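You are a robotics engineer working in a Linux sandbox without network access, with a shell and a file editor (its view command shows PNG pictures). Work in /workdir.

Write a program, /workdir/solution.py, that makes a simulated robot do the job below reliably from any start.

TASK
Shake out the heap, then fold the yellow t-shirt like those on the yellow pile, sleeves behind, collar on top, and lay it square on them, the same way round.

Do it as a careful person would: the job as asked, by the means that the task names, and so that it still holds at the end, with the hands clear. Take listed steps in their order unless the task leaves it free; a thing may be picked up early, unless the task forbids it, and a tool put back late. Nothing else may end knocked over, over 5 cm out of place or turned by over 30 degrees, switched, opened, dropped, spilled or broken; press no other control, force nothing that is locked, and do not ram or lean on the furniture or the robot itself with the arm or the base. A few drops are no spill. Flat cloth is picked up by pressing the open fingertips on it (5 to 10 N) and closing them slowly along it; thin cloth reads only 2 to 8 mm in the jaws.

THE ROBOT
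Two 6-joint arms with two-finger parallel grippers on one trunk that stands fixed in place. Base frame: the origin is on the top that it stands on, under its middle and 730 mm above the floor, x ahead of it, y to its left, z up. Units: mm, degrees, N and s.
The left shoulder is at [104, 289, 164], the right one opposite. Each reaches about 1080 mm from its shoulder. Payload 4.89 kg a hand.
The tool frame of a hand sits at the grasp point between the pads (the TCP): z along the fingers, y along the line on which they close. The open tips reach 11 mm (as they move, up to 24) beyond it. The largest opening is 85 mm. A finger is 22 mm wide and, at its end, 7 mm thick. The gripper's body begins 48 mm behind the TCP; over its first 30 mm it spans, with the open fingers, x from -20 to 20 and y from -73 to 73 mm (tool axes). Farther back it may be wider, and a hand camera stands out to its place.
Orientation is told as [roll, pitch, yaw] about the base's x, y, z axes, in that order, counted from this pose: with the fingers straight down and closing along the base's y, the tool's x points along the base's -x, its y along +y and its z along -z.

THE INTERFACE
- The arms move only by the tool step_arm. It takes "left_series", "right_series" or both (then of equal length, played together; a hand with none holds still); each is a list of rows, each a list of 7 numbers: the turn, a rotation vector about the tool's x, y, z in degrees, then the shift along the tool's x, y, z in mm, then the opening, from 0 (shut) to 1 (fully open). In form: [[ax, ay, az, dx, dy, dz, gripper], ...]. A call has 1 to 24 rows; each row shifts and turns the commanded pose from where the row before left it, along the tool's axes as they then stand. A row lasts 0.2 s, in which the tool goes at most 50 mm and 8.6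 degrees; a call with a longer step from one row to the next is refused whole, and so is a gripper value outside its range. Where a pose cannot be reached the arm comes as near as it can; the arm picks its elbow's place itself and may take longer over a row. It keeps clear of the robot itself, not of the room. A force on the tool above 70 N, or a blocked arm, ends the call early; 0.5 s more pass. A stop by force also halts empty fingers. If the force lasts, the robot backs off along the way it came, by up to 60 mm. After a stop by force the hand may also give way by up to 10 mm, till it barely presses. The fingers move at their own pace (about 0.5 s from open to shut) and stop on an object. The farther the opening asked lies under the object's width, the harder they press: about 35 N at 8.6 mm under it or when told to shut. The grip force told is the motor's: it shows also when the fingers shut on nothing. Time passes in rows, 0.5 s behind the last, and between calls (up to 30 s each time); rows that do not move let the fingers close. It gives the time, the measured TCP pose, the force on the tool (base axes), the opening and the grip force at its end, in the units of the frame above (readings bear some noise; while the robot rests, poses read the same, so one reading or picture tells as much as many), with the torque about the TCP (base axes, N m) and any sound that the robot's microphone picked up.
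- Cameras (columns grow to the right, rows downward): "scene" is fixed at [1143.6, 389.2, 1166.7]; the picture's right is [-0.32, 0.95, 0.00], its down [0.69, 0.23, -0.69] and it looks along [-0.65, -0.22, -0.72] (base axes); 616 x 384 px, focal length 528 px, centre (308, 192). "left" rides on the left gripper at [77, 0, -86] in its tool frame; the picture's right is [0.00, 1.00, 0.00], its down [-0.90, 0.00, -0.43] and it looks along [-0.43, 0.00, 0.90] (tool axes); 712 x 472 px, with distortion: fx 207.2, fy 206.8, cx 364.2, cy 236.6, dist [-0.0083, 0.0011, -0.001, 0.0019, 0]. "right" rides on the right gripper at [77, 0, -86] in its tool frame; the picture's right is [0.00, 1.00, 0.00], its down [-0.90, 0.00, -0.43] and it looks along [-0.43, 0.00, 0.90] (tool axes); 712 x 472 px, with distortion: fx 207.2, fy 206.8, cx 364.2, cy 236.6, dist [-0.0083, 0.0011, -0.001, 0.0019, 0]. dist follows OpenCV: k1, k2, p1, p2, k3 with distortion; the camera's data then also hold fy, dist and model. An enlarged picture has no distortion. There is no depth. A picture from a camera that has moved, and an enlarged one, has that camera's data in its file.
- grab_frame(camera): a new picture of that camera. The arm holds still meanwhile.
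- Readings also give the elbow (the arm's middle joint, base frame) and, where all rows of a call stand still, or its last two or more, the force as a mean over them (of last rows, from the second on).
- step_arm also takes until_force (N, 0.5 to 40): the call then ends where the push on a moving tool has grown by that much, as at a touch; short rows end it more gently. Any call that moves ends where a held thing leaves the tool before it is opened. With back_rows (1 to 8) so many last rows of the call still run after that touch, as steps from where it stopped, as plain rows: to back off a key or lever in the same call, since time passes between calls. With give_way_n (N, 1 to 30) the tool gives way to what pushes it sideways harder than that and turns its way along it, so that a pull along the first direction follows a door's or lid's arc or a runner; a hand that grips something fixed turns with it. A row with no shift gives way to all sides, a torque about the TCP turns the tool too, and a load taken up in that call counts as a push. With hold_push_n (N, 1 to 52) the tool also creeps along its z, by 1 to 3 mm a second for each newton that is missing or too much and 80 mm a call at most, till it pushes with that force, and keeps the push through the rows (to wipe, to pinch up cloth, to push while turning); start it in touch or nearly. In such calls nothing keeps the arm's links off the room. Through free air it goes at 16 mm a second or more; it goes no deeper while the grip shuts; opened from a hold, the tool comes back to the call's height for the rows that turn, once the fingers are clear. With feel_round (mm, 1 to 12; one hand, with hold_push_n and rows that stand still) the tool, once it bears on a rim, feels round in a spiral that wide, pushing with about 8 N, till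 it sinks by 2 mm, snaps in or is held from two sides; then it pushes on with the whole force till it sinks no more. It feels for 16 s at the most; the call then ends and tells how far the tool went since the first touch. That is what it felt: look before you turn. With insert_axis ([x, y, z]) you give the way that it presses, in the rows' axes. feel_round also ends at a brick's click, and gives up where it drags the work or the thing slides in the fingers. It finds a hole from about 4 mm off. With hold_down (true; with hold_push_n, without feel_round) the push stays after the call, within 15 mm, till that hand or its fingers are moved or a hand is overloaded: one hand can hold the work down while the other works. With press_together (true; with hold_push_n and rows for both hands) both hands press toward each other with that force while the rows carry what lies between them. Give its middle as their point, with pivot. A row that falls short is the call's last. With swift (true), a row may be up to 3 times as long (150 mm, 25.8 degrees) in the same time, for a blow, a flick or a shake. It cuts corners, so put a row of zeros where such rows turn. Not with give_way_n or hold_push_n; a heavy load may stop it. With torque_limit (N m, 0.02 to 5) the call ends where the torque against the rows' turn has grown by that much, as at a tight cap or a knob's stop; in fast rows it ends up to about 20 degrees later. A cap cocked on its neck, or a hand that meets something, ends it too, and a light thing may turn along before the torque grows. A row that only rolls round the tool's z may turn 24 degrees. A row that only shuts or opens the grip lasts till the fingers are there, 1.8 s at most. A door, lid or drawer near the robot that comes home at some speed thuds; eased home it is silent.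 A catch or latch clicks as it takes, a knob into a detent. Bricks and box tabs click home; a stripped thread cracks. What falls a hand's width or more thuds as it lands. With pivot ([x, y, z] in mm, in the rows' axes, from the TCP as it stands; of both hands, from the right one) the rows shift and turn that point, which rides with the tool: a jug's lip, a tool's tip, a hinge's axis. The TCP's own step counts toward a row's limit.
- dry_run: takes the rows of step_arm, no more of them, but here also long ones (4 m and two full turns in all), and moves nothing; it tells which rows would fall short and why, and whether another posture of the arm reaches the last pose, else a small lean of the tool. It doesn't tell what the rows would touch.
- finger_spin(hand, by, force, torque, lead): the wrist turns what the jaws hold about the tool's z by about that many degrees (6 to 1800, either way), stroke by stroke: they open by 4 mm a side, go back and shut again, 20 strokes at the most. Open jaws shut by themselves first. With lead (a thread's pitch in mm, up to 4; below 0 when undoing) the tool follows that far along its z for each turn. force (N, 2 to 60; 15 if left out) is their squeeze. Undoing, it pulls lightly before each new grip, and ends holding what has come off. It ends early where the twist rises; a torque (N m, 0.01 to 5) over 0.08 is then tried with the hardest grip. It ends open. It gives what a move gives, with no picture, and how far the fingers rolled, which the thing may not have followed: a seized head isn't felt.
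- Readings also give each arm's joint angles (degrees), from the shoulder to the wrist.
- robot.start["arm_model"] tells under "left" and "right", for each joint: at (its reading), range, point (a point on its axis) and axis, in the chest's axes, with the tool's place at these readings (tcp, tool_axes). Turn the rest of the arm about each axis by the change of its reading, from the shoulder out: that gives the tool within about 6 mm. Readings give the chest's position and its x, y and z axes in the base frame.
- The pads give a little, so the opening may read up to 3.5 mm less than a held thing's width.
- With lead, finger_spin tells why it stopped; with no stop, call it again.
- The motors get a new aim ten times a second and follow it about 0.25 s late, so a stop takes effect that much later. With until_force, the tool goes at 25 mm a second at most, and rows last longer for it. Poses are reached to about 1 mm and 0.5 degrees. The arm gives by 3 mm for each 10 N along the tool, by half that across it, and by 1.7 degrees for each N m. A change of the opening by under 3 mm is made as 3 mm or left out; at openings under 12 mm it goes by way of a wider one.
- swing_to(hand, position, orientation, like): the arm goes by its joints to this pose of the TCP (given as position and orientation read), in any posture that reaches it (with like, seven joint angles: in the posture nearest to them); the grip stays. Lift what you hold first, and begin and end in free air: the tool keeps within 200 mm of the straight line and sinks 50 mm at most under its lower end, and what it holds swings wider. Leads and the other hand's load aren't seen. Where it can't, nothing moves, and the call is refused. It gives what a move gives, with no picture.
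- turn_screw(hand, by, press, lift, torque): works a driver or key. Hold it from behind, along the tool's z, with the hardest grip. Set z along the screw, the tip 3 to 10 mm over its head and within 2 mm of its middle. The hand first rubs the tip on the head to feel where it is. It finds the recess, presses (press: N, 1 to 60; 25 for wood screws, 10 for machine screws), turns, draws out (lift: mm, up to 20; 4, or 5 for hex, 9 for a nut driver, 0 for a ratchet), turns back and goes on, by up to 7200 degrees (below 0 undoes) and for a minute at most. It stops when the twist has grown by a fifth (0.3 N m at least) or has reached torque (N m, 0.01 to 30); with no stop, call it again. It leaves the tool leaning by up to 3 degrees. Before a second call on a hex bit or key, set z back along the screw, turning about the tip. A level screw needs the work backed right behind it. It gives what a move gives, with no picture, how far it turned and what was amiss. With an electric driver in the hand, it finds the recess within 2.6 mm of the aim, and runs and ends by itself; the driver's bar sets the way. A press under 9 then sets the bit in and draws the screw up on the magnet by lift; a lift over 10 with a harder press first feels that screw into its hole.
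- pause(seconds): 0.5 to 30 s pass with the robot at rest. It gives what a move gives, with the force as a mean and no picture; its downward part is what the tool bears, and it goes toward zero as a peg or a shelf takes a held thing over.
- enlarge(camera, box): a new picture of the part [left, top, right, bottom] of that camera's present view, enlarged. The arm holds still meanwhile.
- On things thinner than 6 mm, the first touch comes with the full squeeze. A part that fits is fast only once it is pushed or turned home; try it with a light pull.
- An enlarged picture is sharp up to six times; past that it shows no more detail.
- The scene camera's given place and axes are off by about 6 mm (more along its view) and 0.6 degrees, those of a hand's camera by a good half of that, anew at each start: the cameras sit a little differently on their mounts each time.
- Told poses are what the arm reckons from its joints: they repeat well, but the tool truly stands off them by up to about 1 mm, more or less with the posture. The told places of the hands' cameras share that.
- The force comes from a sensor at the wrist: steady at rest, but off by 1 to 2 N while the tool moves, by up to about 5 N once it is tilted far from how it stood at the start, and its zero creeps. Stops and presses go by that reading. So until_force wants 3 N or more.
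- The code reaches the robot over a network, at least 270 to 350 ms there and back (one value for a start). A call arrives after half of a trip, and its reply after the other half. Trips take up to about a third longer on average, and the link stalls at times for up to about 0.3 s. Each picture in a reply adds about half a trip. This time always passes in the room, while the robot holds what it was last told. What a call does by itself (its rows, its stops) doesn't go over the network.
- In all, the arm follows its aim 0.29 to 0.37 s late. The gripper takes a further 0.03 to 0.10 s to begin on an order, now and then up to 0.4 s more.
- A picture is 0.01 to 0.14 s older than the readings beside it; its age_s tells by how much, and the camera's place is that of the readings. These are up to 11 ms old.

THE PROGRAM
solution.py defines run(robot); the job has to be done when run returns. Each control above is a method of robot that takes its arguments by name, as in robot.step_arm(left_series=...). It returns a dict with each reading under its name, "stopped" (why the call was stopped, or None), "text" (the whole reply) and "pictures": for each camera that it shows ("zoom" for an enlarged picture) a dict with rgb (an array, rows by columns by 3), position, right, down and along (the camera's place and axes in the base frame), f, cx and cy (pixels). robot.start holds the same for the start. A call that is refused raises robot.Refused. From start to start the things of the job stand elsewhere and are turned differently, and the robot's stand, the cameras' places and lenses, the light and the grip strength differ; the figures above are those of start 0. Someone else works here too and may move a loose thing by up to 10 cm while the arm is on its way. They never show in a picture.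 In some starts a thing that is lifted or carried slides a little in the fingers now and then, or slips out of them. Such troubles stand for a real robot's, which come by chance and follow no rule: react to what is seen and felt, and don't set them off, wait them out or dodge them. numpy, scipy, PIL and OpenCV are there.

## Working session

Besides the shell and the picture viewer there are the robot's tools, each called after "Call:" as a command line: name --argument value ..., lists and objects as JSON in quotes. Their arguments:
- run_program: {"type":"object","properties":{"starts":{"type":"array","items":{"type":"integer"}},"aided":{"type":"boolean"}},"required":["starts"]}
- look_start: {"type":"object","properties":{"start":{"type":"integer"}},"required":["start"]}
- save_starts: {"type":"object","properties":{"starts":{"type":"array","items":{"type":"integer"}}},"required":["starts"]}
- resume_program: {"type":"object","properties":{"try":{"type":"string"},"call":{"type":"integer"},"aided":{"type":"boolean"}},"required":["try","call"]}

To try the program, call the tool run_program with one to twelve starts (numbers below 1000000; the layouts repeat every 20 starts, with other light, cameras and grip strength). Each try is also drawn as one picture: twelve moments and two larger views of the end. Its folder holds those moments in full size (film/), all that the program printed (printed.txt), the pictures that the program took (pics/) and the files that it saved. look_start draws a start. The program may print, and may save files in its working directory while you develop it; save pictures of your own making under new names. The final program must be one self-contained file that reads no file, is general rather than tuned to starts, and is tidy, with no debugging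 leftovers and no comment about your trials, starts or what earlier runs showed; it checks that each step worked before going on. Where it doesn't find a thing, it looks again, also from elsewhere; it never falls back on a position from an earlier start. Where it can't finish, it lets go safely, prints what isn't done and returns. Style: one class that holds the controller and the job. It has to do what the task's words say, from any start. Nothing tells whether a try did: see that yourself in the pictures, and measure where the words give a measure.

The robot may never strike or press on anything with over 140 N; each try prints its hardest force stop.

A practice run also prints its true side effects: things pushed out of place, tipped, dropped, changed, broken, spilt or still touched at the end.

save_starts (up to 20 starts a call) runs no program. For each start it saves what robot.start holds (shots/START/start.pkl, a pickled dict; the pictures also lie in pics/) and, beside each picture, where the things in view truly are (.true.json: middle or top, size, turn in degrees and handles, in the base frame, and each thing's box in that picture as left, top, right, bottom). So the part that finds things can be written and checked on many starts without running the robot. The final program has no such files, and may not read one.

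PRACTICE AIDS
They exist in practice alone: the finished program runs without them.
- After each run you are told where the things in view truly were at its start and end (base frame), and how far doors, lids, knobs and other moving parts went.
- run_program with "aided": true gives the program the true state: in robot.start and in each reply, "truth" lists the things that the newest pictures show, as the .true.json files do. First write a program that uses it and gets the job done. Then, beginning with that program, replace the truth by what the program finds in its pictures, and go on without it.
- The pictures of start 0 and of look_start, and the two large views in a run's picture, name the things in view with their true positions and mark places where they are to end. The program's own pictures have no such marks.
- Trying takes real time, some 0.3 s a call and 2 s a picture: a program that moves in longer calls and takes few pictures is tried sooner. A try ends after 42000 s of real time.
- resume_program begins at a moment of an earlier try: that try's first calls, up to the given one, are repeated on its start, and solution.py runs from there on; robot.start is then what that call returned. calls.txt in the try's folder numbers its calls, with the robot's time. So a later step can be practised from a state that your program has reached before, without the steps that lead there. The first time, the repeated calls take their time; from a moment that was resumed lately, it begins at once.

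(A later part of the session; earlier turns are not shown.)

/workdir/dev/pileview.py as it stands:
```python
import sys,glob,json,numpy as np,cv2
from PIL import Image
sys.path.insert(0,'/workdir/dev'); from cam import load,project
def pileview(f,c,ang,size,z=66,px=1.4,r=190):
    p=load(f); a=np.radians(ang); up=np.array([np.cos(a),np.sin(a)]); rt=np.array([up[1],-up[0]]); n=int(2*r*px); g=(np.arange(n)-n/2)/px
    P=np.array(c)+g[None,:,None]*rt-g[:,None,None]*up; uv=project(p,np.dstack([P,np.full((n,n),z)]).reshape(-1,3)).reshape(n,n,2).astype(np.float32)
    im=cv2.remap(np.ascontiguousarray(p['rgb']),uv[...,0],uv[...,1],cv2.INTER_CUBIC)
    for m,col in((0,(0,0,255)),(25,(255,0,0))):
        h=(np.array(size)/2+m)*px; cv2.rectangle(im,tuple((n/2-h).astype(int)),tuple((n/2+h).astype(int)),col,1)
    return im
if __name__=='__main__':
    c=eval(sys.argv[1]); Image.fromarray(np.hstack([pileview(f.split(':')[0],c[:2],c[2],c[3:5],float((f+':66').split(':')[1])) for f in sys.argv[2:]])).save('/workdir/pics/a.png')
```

```bash
cd /workdir/dev; cat src/5_open.py
```

```text
    # ---- opening the shirt out

    def choose_layout(self):
        """Picks the corner by which the folded shirt is drawn to the pile, and where and which way round it is folded."""
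        self.gate = 0.465 * self.base[self.carrier]
        self.lane = bearing(across(self.gate) * SIDE[self.carrier])
        self.corner = np.sign(wrap(self.lane - self.pile[1] - 180.0)) or 1.0
        self.top_hand, self.hem_hand = HANDS if self.corner > 0 else HANDS[::-1]
        side, options = SIDE[self.top_hand], []
        for tilt, x, y in itertools.product(range(0, 16, 5), range(180, 240, 5), range(-30, 35, 5)):
            middle, turn = np.array([x, y], float), side * (90.0 - tilt)
            spots = np.array([(192, 56 - HALF_LENGTH), (255, HALF_LENGTH - 180), (100, HALF_LENGTH), (-72, 45 - HALF_LENGTH), (-78, HALF_LENGTH - 24)])
            *far, near_hem, near_top = placed(spots * (side, 1), middle, turn)
            room = [*map(self.on_table, far), x - 165.0,
                    np.linalg.norm(near_hem - self.base[self.hem_hand]) - 195, np.linalg.norm(near_top - self.base[self.top_hand]) - 208]
            options.append((min(*room, 18.0) + 0.05 * np.minimum(room, 40.0).sum() - 0.6 * tilt, middle, turn))
        _, self.middle, self.turn = max(options, key=lambda option: option[0])

    def put_down(self):
        """Leaves the shirt, if it is held, in the middle of the table, and raises the hands."""
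        holding = [h for h in HANDS if self.holds(h)][:1]
        self.raise_hands([h for h in HANDS if h not in holding])
        for hand in holding:
            self.move({OTHER[hand]: [self.rest_pose(OTHER[hand])], hand: self.carried(hand, [at(self.pose[hand], 330.0)])}, 100.0)
            front = self.stance(hand, np.array([290.0, 0.0, 520.0]), -SIDE[hand] * 45)
            self.move({hand: self.round_mast(hand, self.pose[hand], front) + [shifted(front, (0, SIDE[hand] * 60), -430)]}, 80.0)
            self.move(self.let_go({hand: (0, 0)}))
        self.move(self.to_look(HANDS))

    def shake_heap(self):
        """Takes the heap by its top, shakes it and draws it out on the table."""
        self.move({h: [self.look_pose(h, (300.0, SIDE[h] * 190.0))] for h in HANDS})
        cloth = self.look(HANDS, 30.0)[0] > 0
        spot = GRID.reshape(-1, 2)[cv2.distanceTransform(np.uint8(cloth), cv2.DIST_L2, 5).argmax()]
        hand = self.hem_hand
        yaw = max((-SIDE[hand] * turn for turn in (45, 75, 15, 105)), key=lambda y: min(15, self.leeway({hand: self.stance(hand, at(spot, 20), y)})))
        self.make_room(hand, [self.stance(hand, at(spot, z), yaw) for z in (20.0, 260.0)])
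        for height in (72.0, 40.0, 16.0):
            over = self.stance(hand, at(spot, height), yaw, FULL_GAP)
            self.move({hand: [shifted(over, up=up) for up in (120, 50, 15, 0)] + [shifted(over, up=2 * i, gap=gap) for i, gap in enumerate((40, 0, 0), 1)]})
            if self.holds(hand):
                break
        else:
            self.move({hand: [shifted(self.pose[hand], up=60, gap=PINCH_GAP)]})
            if not self.pinch({hand: (spot, heading(yaw + 90), [at(spot, 200.0)])}):
                raise Setback("the heap could not be picked up")
        side = SIDE[hand]
        shakes = [(300, -side * 110 + side * 25 * (-1) ** i, 470 + 45 * (-1) ** i) for i in range(5)]
        self.move({hand: self.carried(hand, [at(spot, 260)] + shakes, -side * 45 - self.pose[hand][3])}, 110.0)
        self.move({hand: self.carried(hand, [(300, -side * 110, 320), (290, side * 80, 110), (280, side * 190, 45)])}, 70.0)
        self.move({hand: self.let_go({hand: (0, 0)})[hand] + [self.rest_pose(hand)], OTHER[hand]: [self.pose[OTHER[hand]]] * 5 + [self.side_look(OTHER[hand], -side * 70)]})

    def side_look(self, hand, y):
        return self.look_pose(hand, (290.0, y), 430.0, -SIDE[hand] * 10.0)

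    def pinch_end(self, hand, direction, seen=None):
        """Pinches the corner of the cloth that lies farthest in a direction."""
        for _ in range(3):
            tip, outward = self.farthest_tip(self.look([hand])[0] if seen is None else seen, np.array(direction))
            if self.pinch({hand: (tip - 40.0 * outward, outward, [(200, SIDE[hand] * 255, 110)])}):
                return
            self.move({hand: [self.side_look(hand, tip[1] + SIDE[hand] * 100)]})
            seen = None
        raise Setback("the cloth's end could not be pinched")

    def draw_out(self, hand):
        """Hangs the shirt from one hand, shakes it and draws it out; the other hand pinches the end that trails."""
        other, side = OTHER[hand], SIDE[hand]
        high = np.array([300, -side * 150, 625.0])
        lift = self.carried(hand, [self.pose[hand][:3] + 60 * UP, (300, side * 40, 220), (300, 0, 340)], -side * 50 - self.pose[hand][3])
        self.move({hand: lift, other: [self.pose[other], shifted(self.pose[other], gap=PINCH_GAP), self.rest_pose(other)]}, 100.0)
        self.move({hand: self.carried(hand, [high, high - 80 * UP] * 2 + [high])}, 100.0)
        draw = self.carried(hand, [(300, -side * 190, 560), (300, -side * 40, 440), (300, side * 270, 270)])
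        self.move({hand: draw, other: [self.pose[other]] * 2 + [self.side_look(other, -side * 170)]}, 70.0)
        self.pinch_end(other, (0.0, -side))

    def spread(self, slack_width, height):
        """Raises both hands and draws them apart till the cloth is taut; returns how far apart they may stay."""
        self.move({h: self.carried(h, [self.pose[h][:3] + 50 * UP, (440, SIDE[h] * slack_width / 2, height)]) for h in HANDS}, 100.0)
        self.play({h: self.carried(h, [(440, SIDE[h] * (slack_width / 2 + 95), height)]) for h in HANDS}, until_force=3.0)
        if not all(map(self.holds, HANDS)):
            raise Setback("the cloth slipped out of the fingers")
        return self.pose["left"][1] - self.pose["right"][1] - 20.0

    def lay_doubled(self):
        """Lays down the shirt that hangs between a hem corner and the far sleeve, lets that sleeve go and looks."""
        hand, width = self.top_hand, self.spread(np.linalg.norm(self.pose["left"][:3] - self.pose["right"][:3]), 400.0)
        way = [(470, 0, 360), (420, 0, 300), (260, 0, 150), (205, 10, 90)]
        self.move({h: self.carried(h, [(x, SIDE[h] * (width / 2 - slack), z) for x, slack, z in way]) for h in HANDS}, 70.0)
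        self.move({hand: [shifted(self.pose[hand], up=up, gap=PINCH_GAP) for up in (-10, -5, 90)] + [self.look_pose(hand, (310.0, SIDE[hand] * 60.0), 520.0)]})
        return self.look([hand])[0]

    def pinch_free_shoulder(self, seen):
        """Takes and lifts the shoulder that lies on the side of the held hem corner; tells whether it lay free."""
        hand, side, hem = self.top_hand, SIDE[self.top_hand], self.pose[self.hem_hand][:2]
        seen = seen * (GRID[..., 0] > hem[0] + 70)
        if (seen > 0).sum() * CELL ** 2 < 15000:
            return False
        corner, slants = np.array([15 - HALF_WIDTH, 15 - HALF_LENGTH]), np.arange(14.0, 55.0, 5.0)

        def doubled(points, slant):
            along, beside = (points - corner) @ heading(90 - slant), (points - corner) @ heading(-slant)
            return np.stack([side * np.abs(beside), along], -1)

        shapes = [[doubled(layer, slant) for layer in creased(SHIRT, corner, heading(-slant))] for slant in slants]
        k, origin, turn, amiss = self.match(seen, shapes, side * 90.0 + np.array([-9.0, 0.0, 9.0]), hem - (25.0, 0.0))
        if slants[k] < 31 or amiss > 0.2:
            return False
        shoulder = placed(doubled(np.array([-SHOULDER, HALF_LENGTH - 36]), slants[k]), origin, turn)
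        turn -= side * slants[k]
        along, outward = heading(turn), self.far_side(turn)
        spot = self.edge_along(seen, shoulder, along) - 32.0 * along - PINCH_GAP / 2 * outward
        spin = wrap(side * 90.0 - turn)
        if not self.pinch({hand: (spot, outward, [at(spot, 120), (440, side * 190, 450), (110, side * 190, 40)])}, spin=spin):
            return False
        self.move({hand: self.carried(hand, [self.pose[hand][:3] + 120 * UP], spin)}, 100.0)
        return True

    @staticmethod
    def edge_along(seen, start, outward):
        """Where the cloth ends on a line through a point near its edge."""
        line = start + np.arange(-60.0, 100.0, 2.0)[:, None] * outward
        inside = np.where(seen[tuple(cell_of(line).T)] > 0, 1, -1)
        return line[np.argmax(np.cumsum(inside))]

    def open_out(self):
        """From any state to the shirt lying open across the table, by the corners that trail when it is drawn out."""
        side = SIDE[self.top_hand]
        self.shake_heap()
        self.pinch_end(self.top_hand, (0.0, side))
        self.draw_out(self.top_hand)
        holder = self.hem_hand
        for _ in range(4):
            self.draw_out(holder)
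            seen = self.lay_doubled()
            if self.pinch_free_shoulder(seen):
                holder, width = self.hem_hand, self.spread(340.0, 450.0)
                if 370 < width < 490:
                    return self.lay_open(width)
            else:
                holder = self.top_hand
                self.pinch_end(holder, (1.0, 0.0), seen)
        raise Setback("the shirt did not open")

    def lay_open(self, width):
        """Lays down the shirt that hangs by the shoulder and the hem corner of one side, where the table has most room."""
        side, outward = SIDE[self.top_hand], np.array([1.0, 0.0])
        middle = max(range(-20, 41, 10), key=lambda y: min(self.on_table((490, y + side * 110)), self.on_table((420, y - side * HALF_LENGTH))))
        hem = np.array([100.0, middle - side * (HALF_LENGTH - 28)])
        routes = {self.hem_hand: self.way_down(hem, outward, SLEEVE + 150), self.top_hand: self.way_down(hem + (5, side * width), outward, SLEEVE + SHOULDER)}
        self.lay(routes, {self.hem_hand: side * 90.0 - self.pose[self.hem_hand][3], self.top_hand: 0.0}, -outward)

    @staticmethod
    def way_down(end, outward, hang):
        """The way of a hand that lays down cloth of this hanging length, so that it lies `outward` of the way's end."""
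        way = np.vstack([hang * np.array([(1.16, 1.1), (0.95, 0.8), (0.355, 0.355)]), (22, 42), (0, 13)])
        return [at(end + out * outward, z) for out, z in way]

    def lay(self, routes, spins, onward):
        """Lays down the shirt that hangs from both hands, its lower end first."""
        self.move({h: self.carried(h, [self.pose[h][:3] + 50 * UP, routes[h][0]], spins[h]) for h in HANDS}, 100.0)
        self.move({h: self.carried(h, routes[h][1:]) for h in HANDS}, 60.0)
        self.release({h: onward for h in HANDS})

    def release(self, onward):
        """Lets go and brings the cameras back over the table."""
        for share in (1.0, 0.5, 0.0):
            paths, room = self.steer(self.let_go({h: share * direction for h, direction in onward.items()}))
            if room > 15 or room > 0 and self.in_reach(paths):
                break
        if not self.play(paths):
            self.raise_hands(HANDS)
        self.move(self.to_look(HANDS))

    def raise_hands(self, hands):
        """Opens the jaws and raises the hands, the one farther from the mast first."""
        for hand in sorted(hands, key=lambda h: -np.linalg.norm(self.pose[h][:2])):
            heights = (2.0, 4.0, 6.0 + max(0.0, 100 - self.pose[hand][2]), 8.0 + max(0.0, 300 - self.pose[hand][2]))
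            self.play(self.steer({hand: [shifted(self.pose[hand], up=up, gap=PINCH_GAP) for up in heights]})[0])
```

```bash
cd /workdir/dev; cat src/6_fold.py job.py wrap.py build.sh
```

```text
    # ---- folding

    def far_side(self, turn):
        """The direction across the shirt that leads away from the robot."""
        return heading(turn - SIDE[self.top_hand] * 90.0)

    def on_shirt(self, fit, points):
        """Where points of the shirt lie, given towards its far side and its collar."""
        return placed(np.asarray(points, float) * (SIDE[self.top_hand], 1), *fit)

    def near_fold(self):
        """How far from the shirt's middle line the first side is folded at each hand's end.

        The front rolls towards that crease when the folded shirt is moved, so it lies wide of the half width.
        """
        return {self.top_hand: self.pile[2][0] / 2, self.hem_hand: self.pile[2][0] / 2 + 4.0}

    def turn_over(self, seen, fits, folds):
        """Lifts the shirt along a line on its far side and lays it on its other face, with that side folded in on top."""
        top = self.on_shirt(fits[self.top_hand], (folds[self.top_hand], HALF_LENGTH - 26))
        hem = self.on_shirt(fits[self.hem_hand], (folds[self.hem_hand], -HALF_LENGTH))
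        along = unit(top - hem)
        top, hem = self.edge_along(seen, top, along), self.edge_along(seen, hem, -along)
        outward, ridges = self.far_side(bearing(along)), {}
        for hand, edge, inward in ((self.hem_hand, hem + 26.0 * along, along), (self.top_hand, top - 32.0 * along, -along)):
            ridges[hand] = max((edge + by * inward for by in range(0, 100, 6)), key=lambda p: min(self.on_table(p + PINCH_GAP / 2 * outward), 14.0))
        span, goal = np.linalg.norm(ridges["left"] - ridges["right"]), self.far_side(self.turn)
        end = self.middle + (33.0 - self.pile[2][0] / 2) * goal + ((ridges[self.hem_hand] - hem) @ along - HALF_LENGTH) * heading(self.turn)

        def routes(width):
            return {h: self.way_down(end + up * heading(self.turn), goal, SLEEVE + folds[h]) for h, up in ((self.hem_hand, 0.0), (self.top_hand, width))}

        spin = wrap(self.turn - bearing(along))
        if not self.pinch({h: (ridges[h] - PINCH_GAP / 2 * outward, outward, routes(span)[h]) for h in HANDS}, spin=spin):
            return False
        pleated = np.linalg.norm(top - hem) < 2 * HALF_LENGTH - 52
        self.lay(routes(self.spread(span, 400.0) if pleated else span + 9.0), {h: spin for h in HANDS}, -goal)
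        return True

    def near_crease(self, seen, fits):
        """The near edge's point at each hand's end, how far it lies outside its fold line there, and how much it bows."""
        points, errors = {}, {}
        for hand, along in ((self.top_hand, HALF_LENGTH - 75), (self.hem_hand, 30 - HALF_LENGTH)):
            due, outward = self.on_shirt(fits[hand], (-self.near_fold()[hand], along)), -self.far_side(fits[hand][1])
            points[hand] = self.edge_along(seen, due, outward)
            errors[hand] = (points[hand] - due) @ outward
        chord = np.linspace(*points.values(), 7)[1:-1]
        return points, errors, max(np.linalg.norm(self.edge_along(seen, point, outward) - point) for point in chord)

    def fold_far_side(self, seen, fits):
        """Folds the far side in by its cuff and its hem, to the pile's width; narrower at the shoulders, which spread later."""
        near, errors, _ = self.near_crease(seen, fits)
        outward = self.far_side(bearing(near[self.top_hand] - near[self.hem_hand]))
        widths = {self.top_hand: self.pile[2][0] - 22.0 + 0.4 * errors[self.top_hand], self.hem_hand: self.pile[2][0] - 4.0}
        line = [near[h] + width * outward for h, width in widths.items()]
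        outward, plan = self.far_side(bearing(line[0] - line[1])), {}
        edges = {
            self.hem_hand: [(HALF_WIDTH, up - HALF_LENGTH) for up in range(26, 130, 10)],
            self.top_hand: np.linspace((246, HALF_LENGTH - 150), (218, HALF_LENGTH - 196), 6),
        }
        for hand, points in edges.items():
            spots = [self.edge_along(seen, point, outward) - 30.0 * outward for point in self.on_shirt(fits[hand], points)]
            spot = max(spots, key=lambda p: min(self.on_table(p + PINCH_GAP * outward), 14.0))
            spot = self.off_edge(spot + PINCH_GAP / 2 * outward, outward) - PINCH_GAP / 2 * outward
            flap = (spot - line[0]) @ outward - 4.0
            way = [(0.15 * flap, 16 + 0.3 * flap), (0.55 * flap, 16 + 0.6 * flap), (1.1 * flap, 14 + 0.62 * flap), (1.65 * flap - 3, 16 + 0.35 * flap), (2 * flap - 8, 17.0)]
            plan[hand] = (spot, outward, [at(spot - back * outward, z) for back, z in way])
        if not self.pinch(plan):
            return False
        self.move({h: self.carried(h, plan[h][2]) for h in HANDS}, 40.0)
        self.release({h: -outward for h in HANDS})
        return True

    def look_down(self, height=3.0):
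        """Looks at the front of the table with both hands."""
        self.move(self.to_look([h for h in HANDS if self.pose[h][2] < 440]))
        return self.look(HANDS, height)

    def fold_sides(self):
        """Turns the shirt over till it lies face down with the near side folded in, then folds the far side in."""
        side = SIDE[self.top_hand]
        widths = np.append(np.arange(76.0, 175.0, 8.0), [200.0, 230.0, 259.0])
        shapes = [creased(SHIRT, np.array([-side * width, 0.0]), np.array([-side, 0.0])) for width in widths]
        ends = {self.top_hand: ((side * 130, HALF_LENGTH - 90), 150), self.hem_hand: ((side * 130, 40 - HALF_LENGTH), 120)}
        turned_from = None
        for turns in range(7):
            seen, views = self.look_down()
            k, middle, turn, amiss = self.match(seen, shapes, self.turn + np.arange(-18.0, 19.0, 9.0))
            if amiss > 0.3:
                raise Setback("the shirt does not lie open")
            fits = {h: self.local_fit(seen, shapes[k], middle, turn, *ends[h]) for h in HANDS}
            _, errors, bow = self.near_crease(seen, fits)
            face = "front" if turned_from == "back" or self.shows_print(seen, views) else "back"
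            if face == "back" and turned_from == "front" and max(180 * amiss, bow, *map(abs, errors.values())) < self.lenience * (20 + 2 * turns):
                if self.fold_far_side(seen, fits):
                    return
            elif face == "front" and errors[self.top_hand] > -40:
                if self.turn_over(seen, fits, self.near_fold()):
                    turned_from = "front"
            elif self.turn_over(seen, fits, dict.fromkeys(HANDS, 116.0)):
                turned_from = "back" if face == "back" else None
        raise Setback("the sides could not be folded in")

    def seen_box(self, seen, turn):
        """Middle, lengthwise direction and (width, length) of the folded cloth, whose length lies about along `turn`."""
        middle, angle, size = outline_box(GRID[seen > 0])
        k = max(range(4), key=lambda quarter: heading(angle + 90 * quarter) @ heading(turn))
        return middle, heading(angle + 90 * k), size if k % 2 else size[::-1]

    def fold_in_half(self):
        """Lays the shoulders on the hem."""
        for _ in range(3):
            seen, _ = self.look_down(6.0)
            middle, along, (width, length) = self.seen_box(seen, self.turn)
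            if abs(width - self.pile[2][0]) > 45 * self.lenience or length < 420:
                raise Setback("the sides are not folded in")
            top, hem = (np.mean([self.edge_along(seen, middle + end * along + 90.0 * out, out) for out in np.outer((1, -1), across(along))], axis=0) for end in (170.0, -170.0))
            grips = []
            for beside in np.outer((-70.0, 70.0), across(along)):
                spot = self.edge_along(seen, top + beside + 60.0 * along, along) - 38.0 * along
                goal = hem + beside - along * ((spot - top) @ along + 10.0)
                span = np.linalg.norm(goal - spot)
                arc = ((0.03, 0.08), (0.2, 0.26), (0.5, 0.36), (0.78, 0.24), (0.95, 0.08), (1.0, 0.0))
                grips.append((spot, along, [at(spot + (goal - spot) * share, 20 + span * rise) for share, rise in arc]))
            plan = self.pinch(dict(zip(HANDS, grips)), dict(zip(HANDS, grips[::-1])))
            if plan:
                self.move({h: self.carried(h, plan[h][2]) for h in HANDS}, 48.0)
                return self.release({h: -along for h in HANDS})
        raise Setback("the shoulders could not be pinched")

    # ---- onto the pile

    def packet(self, turn):
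        """Middle of the folded shirt, the direction of its crease, and how far the crease's corners are taken from that middle."""
        seen, _ = self.look_down(15.0)
        middle, along, size = self.seen_box(seen, turn)
        if np.abs(size - self.pile[2]).max() > 45 * self.lenience:
            raise Setback("the shirt is not folded to the pile's size")
        return middle, along, size[::-1] / 2 - (32.0, 22.0)

    def line_up(self):
        """Lays the folded shirt before the gap between the mast and the carrier's foot, one corner first."""
        for _ in range(3):
            middle, along, inset = self.packet(self.turn)
            way = heading(self.lane - self.corner * bearing(inset + (15.0, 0.0)))
            staged, grips = self.gate - (np.linalg.norm(inset) + 70.0) * heading(self.lane), []
            for sign in (1.0, -1.0):
                end = staged + inset[0] * way + sign * inset[1] * across(way)
                route = [at(end - back * way, z) for back, z in ((270, 238), (215, 178), (110, 105), (35, 50), (0, 22))]
                grips.append((middle + inset[0] * along + sign * inset[1] * across(along), along, route))
            spin = wrap(bearing(way) - bearing(along))
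            plan = self.pinch(dict(zip(HANDS, grips)), dict(zip(HANDS, grips[::-1])), spin=spin, height=14.0)
            if plan:
                lift = [at(-along * back, up) for back, up in ((10, 80), (60, 200))]
                self.move({h: self.carried(h, [*(self.pose[h][:3] + lift), plan[h][2][0]], spin) for h in HANDS}, 48.0)
                self.move({h: self.carried(h, plan[h][2][1:]) for h in HANDS}, 48.0)
                return self.release({h: way for h in HANDS})
        raise Setback("the folded shirt could not be pinched")

    def tow_route(self, inset):
        """Points for the hand that draws the shirt by a corner onto the pile, and the shirt's heading at each."""
        centre, collar, _ = self.pile
        last = heading(collar + 180.0 + self.corner * bearing(inset + (15.0, 0.0)))
        goal = centre - inset[0] * heading(collar) - self.corner * inset[1] * across(heading(collar)) + 8.0 * last
        tail, first = 1.5 * np.linalg.norm(inset), heading(self.lane)
        pull = np.linalg.norm(goal - tail * last - self.gate) / 3
        knots = np.array([self.gate, self.gate + pull * first, goal - (tail + pull) * last, goal - tail * last])
        track = [(self.gate - back * first, first) for back in (150.0, 75.0)]
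        for t in np.linspace(0, 1, 9):
            point = np.array([(1 - t) ** 3, 3 * t * (1 - t) ** 2, 3 * t * t * (1 - t), t ** 3]) @ knots
            track.append((point, unit(np.array([(1 - t) ** 2, 2 * t * (1 - t), t * t]) @ np.diff(knots, axis=0))))
        tips = [point + tail * tangent for point, tangent in track]
        heights = np.interp(np.linalg.norm(tips - centre, axis=1), [200, 270], [PILE_HEIGHT + 22, 25])
        return np.column_stack([tips, heights]), [wrap(bearing(tangent) - self.lane) for _, tangent in track]

    def tow_to_pile(self):
        """Draws the folded shirt by its leading corner past the mast and up onto the pile."""
        hand = self.carrier
        for _ in range(3):
            middle, along, inset = self.packet(self.lane - self.corner * 42.0)
            tips, turns = self.tow_route(inset)
            spot = middle + inset[0] * along + self.corner * inset[1] * across(along)
            self.move({OTHER[hand]: [self.rest_pose(OTHER[hand])]})
            if self.pinch({hand: (spot, along, tips)}, spin=turns[-1], height=14.0):
                self.move({hand: [self.carried(hand, [tip], turn)[0] for tip, turn in zip(tips, turns)]}, 40.0)
                return self.move(self.let_go({hand: -heading(self.pile[1])}), 48.0)
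        raise Setback("the folded shirt could not be pinched")

    def look_at_pile(self):
        """Measures the pile again, in case it has been moved."""
        hand = self.carrier
        front, rear = self.pose[hand], self.rear_pose(hand)
        self.move({hand: self.round_mast(hand, front, rear)})
        found = self.measure_pile(self.pile[0])
        self.move({hand: [rear] + self.round_mast(hand, rear, front)})
        if found:
            self.pile = found
        else:
            self.look_round()

    def check_pile(self):
        self.move({self.carrier: [self.view_over(self.carrier, self.pile[0], 500.0)]})
        return self.folded_shirt(self.plan_view(self.picture(self.carrier), PILE_HEIGHT + 20), self.pile[0])
def job(s):
    import os
    s.lenience=float(os.environ.get('LEN',1))
    s.look_round(); s.say('pile',s.pile,s.carrier,'edges',s.table.sum(1).max(),(s.table[:,0]-s.table[:,1]).max())
    s.choose_layout(); s.say('layout',s.middle,s.turn)
    while True:
        try:
            if not os.environ.get('FLAT'): s.open_out()
            else: s.move(s.to_look(HANDS))
            s.fold_sides(); s.fold_in_half(); s.line_up(); s.tow_to_pile(); break
        except Setback as e:
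            s.say('SETBACK',e); s.put_down()
            if s.now["t"]>150 or os.environ.get('FLAT'): return
    s.say('result',s.check_pile())
    s.move({s.carrier:[s.view_over(s.carrier,s.pile[0],330.)]}); s.picture(s.carrier)

# ---------------- development wrapper
import time, traceback
from PIL import Image
def fmt(x):
    if isinstance(x,np.ndarray): return str(np.round(x).astype(int).tolist()).replace(' ','')
    if isinstance(x,(float,np.floating)): return f'{x:.2f}' if abs(x)<3 else f'{x:.0f}'
    if isinstance(x,(tuple,list)): return '('+','.join(map(fmt,x))+')'
    if isinstance(x,dict): return '{'+' '.join(f'{k[0]}:{fmt(v)}' for k,v in x.items())+'}'
    return str(x)
class Dev(ShirtFolder):
    def __init__(s,robot):
        super().__init__(robot); s.f=open('log.txt','w'); s.t0=time.time(); s.k=0; s.im=None; s.tr=None; s.truth()
    def say(s,*a): print(*map(fmt,a),file=s.f,flush=True)
    def where(s):
        return next(f'{f.name}' for f in traceback.extract_stack()[::-1] if f.name not in('where','play','move','look','picture','match','pinch','<dictcomp>','<listcomp>','release','lay','steer','look_down','packet'))
    def truth(s):
        for t in s.now.get('truth',[]):
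            if t['name']=='yellow band t-shirt':
                c=fmt(np.array(t['own_corners']+[t['neck']]))+f" open {t['lies_open']} top {t['top_z']:.0f}"; s.T=t
                if c[:40]!=s.tr: s.say('    truth',c)
                s.tr=c[:40]
    def picture(s,c):
        p=super().picture(c); s.truth(); return p
    def why(s,paths):
        return min(((float(d[k].min()),' '.join(k),p) for p in s.steps(paths,70.,25.) for d in [s.margins(p)] for k in d),key=lambda a:a[0])
    def steer(s,paths):
        t=time.process_time(); r=super().steer(paths)
        if r[1]<6: s.say('   path',s.where(),s.why(r[0]),f'{time.process_time()-t:.1f}s')
        return r
    def play(s,paths,pace=48.0,**o):
        ok=super().play(paths,pace,**o); n=s.now
        s.say(f"[{time.time()-s.t0:.0f}|{n['t']}]",s.where(),'PINCH' if 'hold_push_n' in o else '','' if ok else 'SHORT '+str(n['stopped'])[:90],*[f"{h[0]}{fmt(s.read_pose(h,0)[:6])} F{np.linalg.norm(n[h+'_contact_force']):.0f} g{n[h+'_finger_gap']}/{n[h+'_finger_force']:.0f}" for h in paths]); return ok
    def flush(s):
        if s.im is not None: Image.fromarray(s.im).save(f'view{s.k:02d}.png')
    def px(s,P): P=np.asarray(P,float); return np.round(np.stack([(440-P[...,1])/2,(700-P[...,0])/2],-1)).astype(np.int32)
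    def look(s,hands,height=3.0):
        seen,views=super().look(hands,height); s.k+=1
        rgb=[cv2.cvtColor(v,cv2.COLOR_HSV2RGB) for v in views]; w=[sum(s.colours(v))*1.+(v[...,2]>0)*0.01 for v in views]
        im=(sum(r*k[...,None] for r,k in zip(rgb,w))/(sum(w)[...,None]+1e-6)*255).clip(0,255).astype(np.uint8)
        s.im=cv2.resize(im[400:205:-1,335:115:-1],None,fx=2,fy=2,interpolation=cv2.INTER_CUBIC); s.say('    view',s.k,s.where())
        cv2.polylines(s.im,[s.px(s.table)],True,(255,255,255)); cv2.putText(s.im,s.where(),(4,385),0,0.5,(255,255,255))
        if hasattr(s,'T'):
            for i,p in enumerate(s.T['own_corners']+[s.T['neck']]): cv2.putText(s.im,'hhssn'[i],tuple(s.px(p[:2])+[-3,4]),0,0.45,(255,0,0))
        s.flush(); return seen,views
    def match(s,seen,shapes,turns,origin=None):
        r=super().match(seen,shapes,turns,origin); s.say('    match',r)
        cv2.polylines(s.im,[s.px(placed(p,r[1],r[2])) for p in shapes[r[0]]],True,(0,255,255)); s.flush(); return r
    def shows_print(s,*a):
        r=super().shows_print(*a); s.say('    print',r,int(s.print_mask(a[1],cv2.erode(np.uint8(a[0]>0),np.ones((7,7),np.uint8))>0).sum()*16)); return r
    def near_crease(s,*a):
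        r=super().near_crease(*a); s.say('    crease',r[1],r[2],'fits',a[1])
        for p in r[0].values(): cv2.circle(s.im,tuple(s.px(p)),3,(255,0,255),1)
        s.flush(); return r
    def in_reach(s,*a):
        r=super().in_reach(*a); s.say('    dry',r); return r
    def spread(s,*a):
        r=super().spread(*a); s.say('    width',r); return r
    def seen_box(s,*a):
        r=super().seen_box(*a); s.say('    box',r[0],bearing(r[1]),r[2]); return r
    def pinch(s,edges,*a,**k):
        for spot,o,_ in edges.values(): cv2.line(s.im,tuple(s.px(spot)),tuple(s.px(spot+o*PINCH_GAP)),(255,0,255),2)
        s.flush(); return super().pinch(edges,*a,**k)
def run(robot):
    if 'arm_model' not in robot.start:
        robot.start['arm_model']={h:{'point':[[60.,SIDE[h]*420.,0]]} for h in HANDS}
    if 'left_position' not in robot.start or 'right_position' not in robot.start: robot.start.update(robot.pause(seconds=0.5))
    s=Dev(robot)
    try: job(s)
    except Setback as e: s.say('STOPPED',e); print('STOPPED',e)
    except Exception: s.say('CRASH',traceback.format_exc()); print(traceback.format_exc())
cd /workdir; cat dev/src/[1-9]*.py dev/wrap.py dev/job.py > solution.py
```

```bash
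cd /workdir; cat dev/views.py dev/close.py dev/replay.py; for s in 5 8 9; do echo == $s; cut -c1-190 runs/018_start$s/log.txt | grep -v '^\[' | head -80; done
```

```text
import sys,glob
from PIL import Image,ImageDraw
# views.py size pattern dir... : one row per dir
w=int(sys.argv[1]); rows=[sorted(glob.glob(d+'/'+sys.argv[2])) for d in sys.argv[3:]]; per=1560//w
rows=[r[i:i+per] for r in rows for i in range(0,max(1,len(r)),per)]
a=Image.open([r for r in rows if r][0][0]); h=w*a.height//a.width
im=Image.new('RGB',(w*max(map(len,rows)),h*len(rows)))
for i,r in enumerate(rows):
    for j,f in enumerate(r):
        a=Image.open(f).convert('RGB').resize((w,h),Image.LANCZOS); ImageDraw.Draw(a).text((2,2),f.split('/')[-2].split('start')[-1]+' '+f.split('/')[-1][:-4]); im.paste(a,(j*w,i*h))
im.save('/workdir/pics/a.png')
# close.py run start... : sharp plan views of the last folding steps, collar up
import sys,glob,re,numpy as np,cv2
sys.path.insert(0,'/workdir/dev')
from PIL import Image
from pileview import pileview
from cam import load
def items(d):
    log=open(d+'/log.txt').read().splitlines(); pics=[f for f in sorted(glob.glob(d+'/pics/*.png')) if not f.split('/')[-1].startswith('000') and 'scene' not in f]
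    out=[]; T=None
    for i,l in enumerate(log):
        if l.startswith('    truth'): T=np.array(eval(l.split()[1]),float)
        if l.startswith('    view'):
            w=l.split()[2]; fs=[f for f in pics if f.split('/')[-1][:3] in l.split()[3:]]
            nxt=next((x for x in log[i+1:i+3] if x.startswith('    box') or x.startswith('    match')),None)
            out.append([w,fs,nxt,T])
    if not any(o[1] for o in out):
        k=4+sum('measure_pile' in l and l[0]=='[' for l in log)
        for o in out: c=1 if o[0] in('pinch_end','lay_doubled') else 2; o[1]=pics[k:k+c]; k+=c
    return out,log,pics
def tile(fs,c,ang,z,T,size,W,label):
    f=min(fs,key=lambda f:np.linalg.norm(np.array(load(f)['position'][:2])-c)); im=pileview(f,c,ang,size,z,W/360,180).copy()
    a=np.radians(ang); up=np.array([np.cos(a),np.sin(a)]); rt=np.array([up[1],-up[0]])
    if T is not None:
        for i,p in enumerate(T): cv2.putText(im,'hhssn'[i],(int(W/2+(p[:2]-c)@rt*W/360)-4,int(W/2-(p[:2]-c)@up*W/360)+4),0,0.5,(255,0,0))
    cv2.putText(im,label,(3,12),0,0.45,(255,255,255)); return cv2.resize(im,(W,W))
if __name__=='__main__':
    rows=[]; W=312
    for n in sys.argv[2:]:
        d=glob.glob(f'/workdir/runs/{sys.argv[1]}_start{n}')[0]; it,log,pics=items(d); row=[]
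        m=[re.search(r'pile \((\[.*?\]),(.*?),(\[.*?\])\)',l) for l in log if l.startswith('pile')][-1]; pc,pa,ps=np.array(eval(m[1]),float),float(m[2]),np.array(eval(m[3]),float)
        last={o[0]:o for o in it}
        for w in('fold_sides','fold_in_half','line_up','tow_to_pile'):
            if w not in last or not last[w][2]: continue
            _,fs,l,T=last[w]
            if w=='fold_sides': m=re.search(r'\(\d+,(\[.*?\]),(.*?),',l)
            else: m=re.search(r'box (\[.*?\]) (\S+)',l)
            c,a=np.array(eval(m[1]),float),float(m[2]); u=np.array([np.cos(np.radians(a)),np.sin(np.radians(a))])
            if w=='fold_sides': row.append(tile(fs,c+120*u+70*np.array([u[1],-u[0]]),a,3,T,(0,0),W,f'{n} {w}'))
            elif w=='fold_in_half': row.append(tile(fs,c+120*u,a,6,T,(200,240),W,w))
            else: row.append(tile(fs,c,a+180,15,T,ps,W,w))
        if any(l.startswith('result') for l in log): row.append(tile(pics[-1:],pc,pa,64,None,ps,W,'pile'))
        rows.append(np.hstack(row+[np.zeros((W,W,3),np.uint8)]*(5-len(row))))
    Image.fromarray(np.vstack(rows)).save('/workdir/pics/a.png')
import pickle,numpy as np,glob,types,re,sys,json
sys.path.insert(0,'/workdir/dev')
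from cam import load
from PIL import Image
exec(''.join(open(f).read() for f in sorted(glob.glob('/workdir/dev/src/[1-9]*.py'))))
def folder(n=0): return ShirtFolder(types.SimpleNamespace(start=pickle.load(open(f'/workdir/shots/{n%20}/start.pkl','rb'))))
def replay(d,want=None):
    """yields folder, view number, where, seen, views, truth"""
    n=int(d.split('start')[-1]); F=folder(n); pics=[f for f in sorted(glob.glob(d+'/pics/*.png')) if not f.split('/')[-1].startswith('000') and 'scene' not in f]
    log=open(d+'/log.txt').read().splitlines(); F.read_survey([load(f) for f in pics[:4]]); m=re.search(r'pile \((\[.*?\]),(.*?),(\[.*?\])\) (\w+)','\n'.join(log))
    F.pile=(np.array(eval(m[1]),float),float(m[2]),np.array(eval(m[3]),float)); F.carrier=m[4]; F.choose_layout()
    m=re.search(r'layout (\[.*?\]) (\S+)','\n'.join(log)); F.middle,F.turn=np.array(eval(m[1]),float),float(m[2])
    i=4+sum('measure_pile' in l and l[0]=='[' for l in log); T=None
    for l in log:
        if l.startswith('    truth'): T=np.array(eval(l.split()[1]),float)
        if l.startswith('    view'):
            k,w=l.split()[1:3]; c=1 if w.startswith('pinch_') or w=='lay_doubled' else 2; fs=pics[i:i+c]; i+=c
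            if want and w not in want: continue
            it=iter(fs); F.picture=lambda h: load(next(it)); F.files=fs
            yield (F,int(k),w,*F.look(HANDS[:c],30. if w=='shake_heap' else 3.),T)
def px(P,z=2): P=np.asarray(P,float); return np.round(np.stack([(440-P[...,1])/4*z,(700-P[...,0])/4*z],-1)).astype(np.int32)
def image(F,views,z=2):
    rgb=[cv2.cvtColor(v,cv2.COLOR_HSV2RGB) for v in views]; w=[sum(F.colours(v))*1.+(v[...,2]>0)*0.01 for v in views]
    im=(sum(r*k[...,None] for r,k in zip(rgb,w))/(sum(w)[...,None]+1e-6)*255).clip(0,255).astype(np.uint8)
    return cv2.resize(im[400:205:-1,335:115:-1],None,fx=z,fy=z,interpolation=cv2.INTER_CUBIC)
def sheet(ims,c,w=None):
    w=w or 1560//c; h=w*ims[0].shape[0]//ims[0].shape[1]; S=Image.new('RGB',(w*c,h*-(-len(ims)//c)))
    for i,a in enumerate(ims): S.paste(Image.fromarray(a).resize((w,h),Image.LANCZOS),(i%c*w,i//c*h))
    S.save('/workdir/pics/a.png')
== 5
    truth [[232,159,2],[257,233,1],[371,186,1],[185,213,3],[373,275,2]] open 0.17 top 128
pile ([-420,-184],-44,[196,222]) right edges 704 612
layout [190,-15] 90
    view 1 shake_heap
    truth [[315,-39,7],[261,-83,22],[326,43,3],[322,3,1],[315,35,41]] open 0.2 top 77
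    view 2 pinch_end
    truth [[269,-48,3],[263,-20,14],[267,329,43],[265,285,5],[295,274,274]] open 0.28 top 283
    view 3 pinch_end
    truth [[314,-294,236],[350,-273,4],[392,77,7],[294,-125,1],[223,52,2]] open 0.34 top 281
    view 4 pinch_end
    width 501
    truth [[231,-267,76],[351,-75,10],[198,219,30],[430,-112,1],[330,147,3]] open 0.53 top 106
    view 5 lay_doubled
    match (4,[178,-280],96,0.10)
    width 430
    truth [[133,-180,6],[158,58,22],[339,179,3],[258,111,22],[112,271,23]] open 0.42 top 40
    view 6 fold_sides
    match (0,[74,99],68,0.51)
SETBACK the shirt does not lie open
    view 7 shake_heap
    truth [[278,-8,2],[222,49,2],[338,-13,29],[318,-150,4],[303,-78,27]] open 0.28 top 57
    view 8 pinch_end
    truth [[357,280,27],[311,285,223],[363,66,8],[288,-50,20],[183,-51,21]] open 0.35 top 284
    view 9 pinch_end
    truth [[295,6,12],[246,-59,2],[327,-197,45],[359,-265,18],[303,-265,285]] open 0.25 top 288
    view 10 pinch_end
    width 490
    truth [[268,190,2],[161,180,2],[296,-73,15],[295,-77,1],[213,-227,106]] open 0.43 top 113
    view 11 lay_doubled
    truth [[287,303,190],[281,275,62],[340,-35,1],[247,123,2],[290,-56,4]] open 0.28 top 291
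    view 12 pinch_end
    width 490
    truth [[177,210,2],[290,136,5],[281,-183,1],[342,-42,3],[177,-216,60]] open 0.41 top 115
    view 13 lay_doubled
    match (4,[160,-237],104,0.39)
    truth [[297,305,67],[269,288,201],[350,7,25],[328,47,1],[265,-98,28]] open 0.32 top 286
    view 14 pinch_end
    width 490
    truth [[314,168,5],[154,204,3],[261,-138,32],[342,-115,1],[204,-228,109]] open 0.45 top 111
    view 15 lay_doubled
    match (4,[156,-205],104,0.58)
    truth [[263,299,239],[266,294,56],[277,-34,1],[353,42,20],[326,-12,26]] open 0.25 top 284
    view 16 pinch_end
    width 472
    truth [[149,231,2],[286,107,5],[203,-253,18],[207,-127,54],[199,-220,86]] open 0.36 top 134
    view 17 lay_doubled
SETBACK the shirt did not open
== 8
    truth [[328,72,2],[371,137,1],[469,63,1],[296,136,3],[493,149,2]] open 0.17 top 128
pile ([-362,-210],-51,[201,226]) right edges 704 676
layout [230,-10] 90
    view 1 shake_heap
    truth [[285,-51,6],[226,-79,30],[347,1,1],[272,-22,1],[345,17,15]] open 0.25 top 60
    view 2 pinch_end
    truth [[314,87,3],[257,-42,1],[347,116,5],[342,259,184],[361,261,150]] open 0.26 top 286
    view 3 pinch_end
    truth [[284,-278,2],[295,-280,264],[239,-201,19],[319,82,7],[221,-110,2]] open 0.23 top 289
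    view 4 pinch_end
    width 495
    truth [[340,-53,15],[202,-249,88],[357,-186,6],[212,222,23],[317,81,2]] open 0.43 top 111
    view 5 lay_doubled
    match (3,[166,-281],102,0.30)
    truth [[221,-82,2],[235,56,10],[306,261,276],[331,-85,3],[327,180,23]] open 0.32 top 287
    view 6 pinch_end
    width 489
    truth [[449,-208,2],[442,122,2],[213,224,3],[208,-240,89],[273,-20,6]] open 0.6 top 113
    view 7 lay_doubled
    match (7,[107,-303],81,0.12)
    width 364
    truth [[222,-267,3],[381,-8,2],[295,51,4],[304,-269,266],[348,-214,27]] open 0.26 top 293
    view 8 pinch_end
    width 459
    truth [[448,-170,2],[445,167,11],[202,237,2],[209,-217,86],[297,-11,6]] open 0.56 top 112
    view 9 lay_doubled
    match (6,[120,-275],78,0.15)
    width 358
    truth [[256,-114,10],[295,27,2],[248,69,11],[304,-268,266],[359,-192,35]] open 0.26 top 293
    view 10 pinch_end
    width 480
    truth [[456,-197,2],[419,130,2],[173,233,9],[211,-227,86],[286,-15,6]] open 0.62 top 113
    view 11 lay_doubled
    match (7,[111,-295],81,0.11)
    width 353
SETBACK the shirt did not open
== 9
    truth [[151,-192,2],[223,-224,1],[166,-333,1],[209,-150,3],[254,-343,2]] open 0.17 top 128
pile ([-144,521],-137,[204,225]) left edges 680 644
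layout [225,-10] 90
    view 1 shake_heap
    truth [[235,-29,2],[286,-24,2],[338,26,1],[203,-6,7],[382,5,14]] open 0.21 top 79
    view 2 pinch_end
    truth [[322,93,2],[256,-51,2],[357,95,1],[292,308,227],[374,254,140]] open 0.26 top 296
    view 3 pinch_end
    truth [[218,-265,2],[315,-257,268],[328,-108,1],[380,51,1],[262,64,20]] open 0.32 top 281
    view 4 pinch_end
    width 503
    truth [[390,-123,2],[221,-230,86],[339,35,1],[312,245,4],[213,222,14]] open 0.46 top 105
    view 5 lay_doubled
    match (3,[116,-264],90,0.13)
    truth [[299,270,267],[383,208,4],[363,4,1],[277,112,1],[233,-33,7]] open 0.28 top 283
    view 6 pinch_end
    width 497
    truth [[155,252,4],[397,65,7],[276,-246,20],[340,18,2],[179,-214,11]] open 0.43 top 110
    view 7 lay_doubled
    match (4,[156,-221],104,0.25)
    truth [[267,289,2],[304,266,276],[190,150,1],[310,-76,1],[324,-12,16]] open 0.31 top 285
    view 8 pinch_end
    width 517
    truth [[316,58,3],[195,256,9],[251,-34,1],[221,-256,91],[256,-195,16]] open 0.34 top 111
    view 9 lay_doubled
    truth [[303,266,266],[303,218,3],[363,-105,1],[344,28,20],[261,-48,2]] open 0.28 top 288
    view 10 pinch_end
    width 559
    truth [[243,251,13],[332,31,6],[213,-276,86],[437,113,1],[376,-165,2]] open 0.56 top 105
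    view 11 lay_doubled
    match (5,[202,-315],96,0.24)
SETBACK the shirt did not open
```

```bash
cd /workdir; python3 dev/views.py 250 'view*.png' runs/018_start5 runs/018_start8 runs/018_start9; ls runs/018_start5
```

```text
calls.txt
film
film.png
log.txt
pics
printed.txt
solution.py
view01.png
view02.png
view03.png
view04.png
view05.png
view06.png
view07.png
view08.png
view09.png
view10.png
view11.png
view12.png
view13.png
view14.png
view15.png
view16.png
view17.png
```

View /workdir/pics/a.png

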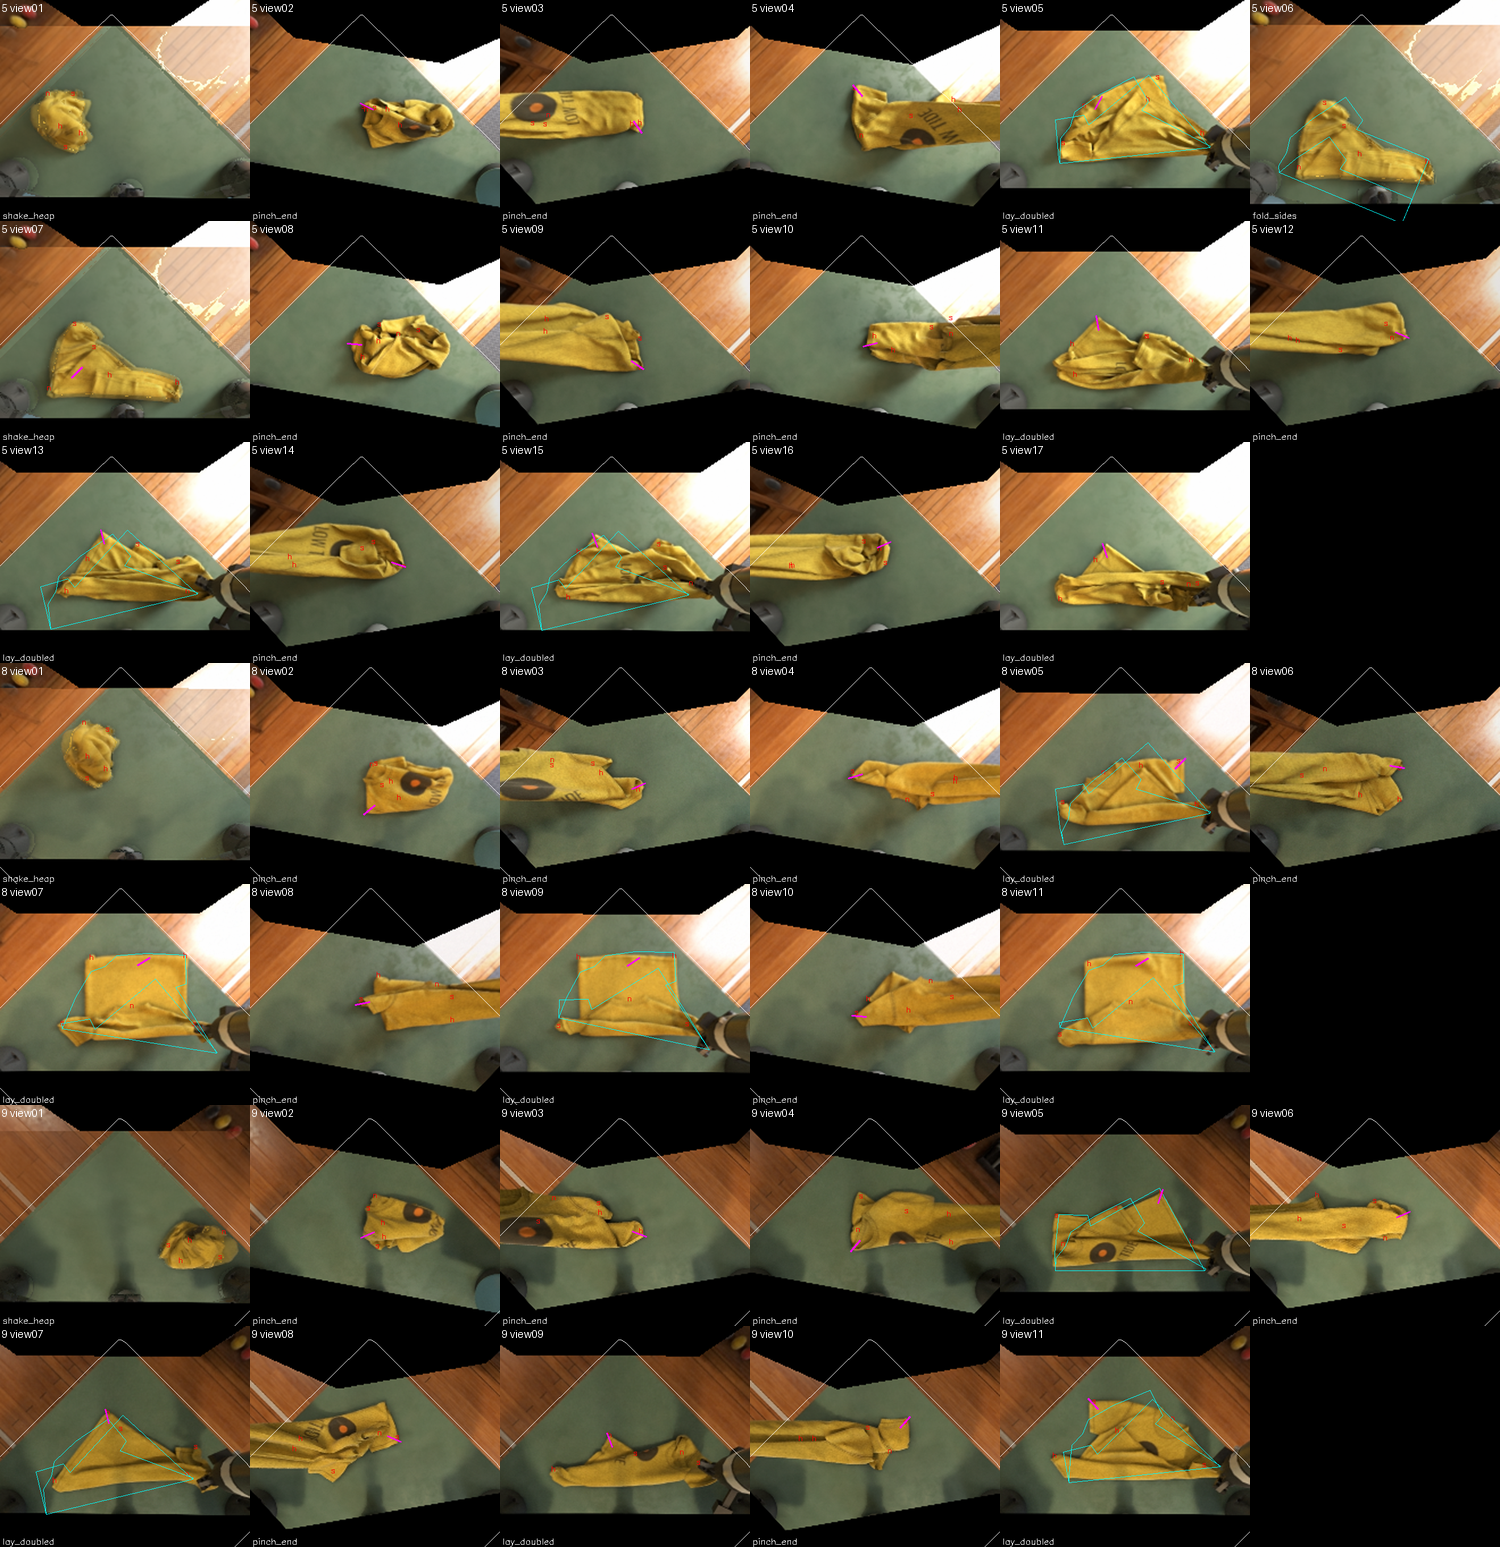

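```bash
cd /workdir; ls runs | tr '\n' ' '; for d in runs/01[3-8]_start*; do echo "$d $(grep -c lay_doubled $d/log.txt) : $(grep -A2 'view .* lay_doubled' $d/log.txt | grep match | tr -d ' ' | tr '\n' ' ')"; done
```

```text
002_start1 003_start0 004_start0 005_start0 006_start1 006_start10 006_start12 006_start14 006_start17 006_start18 006_start2 006_start3 006_start4 006_start5 006_start7 006_start9 007_start0 007_start1 007_start2 007_start3 007_start4 007_start5 008_start2 009_start0 009_start1 009_start2 009_start3 009_start4 009_start5 010_start0 010_start1 010_start2 010_start3 010_start4 010_start5 011_start0 011_start1 011_start2 011_start3 011_start4 011_start5 012_start0 012_start1 012_start2 012_start3 012_start4 012_start5 013_start0 013_start1 013_start2 013_start3 013_start4 013_start6 014_start4 015_start4 016_start4 017_start10 017_start3 017_start5 017_start6 017_start7 017_start8 018_start10 018_start11 018_start5 018_start6 018_start8 018_start9 runs/013_start0 0 : 
runs/013_start1 0 : 
runs/013_start2 0 : 
runs/013_start3 0 : 
runs/013_start4 0 : 
runs/013_start6 0 : 
runs/014_start4 0 : 
runs/015_start4 0 : 
runs/016_start4 0 : 
runs/017_start10 9 : match(2,[152,-245],94,0.10) match(5,[202,-315],96,0.24) match(7,[140,-275],90,0.03) 
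runs/017_start3 3 : match(6,[182,-267],99,0.04) 
runs/017_start5 3 : match(6,[122,-295],92,0.06) 
runs/017_start6 3 : match(7,[164,-295],90,0.04) 
runs/017_start7 3 : match(5,[178,-256],100,0.07) 
runs/017_start8 0 : 
runs/018_start10 3 : match(6,[188,-299],90,0.03) 
runs/018_start11 3 : match(6,[136,-287],90,0.05) 
runs/018_start5 15 : match(4,[178,-280],96,0.10) match(4,[160,-237],104,0.39) match(4,[156,-205],104,0.58) 
runs/018_start6 3 : match(6,[186,-263],99,0.07) 
runs/018_start8 12 : match(3,[166,-281],102,0.30) match(7,[107,-303],81,0.12) match(6,[120,-275],78,0.15) match(7,[111,-295],81,0.11) 
runs/018_start9 12 : match(3,[116,-264],90,0.13) match(4,[156,-221],104,0.25) match(5,[202,-315],96,0.24) 
```

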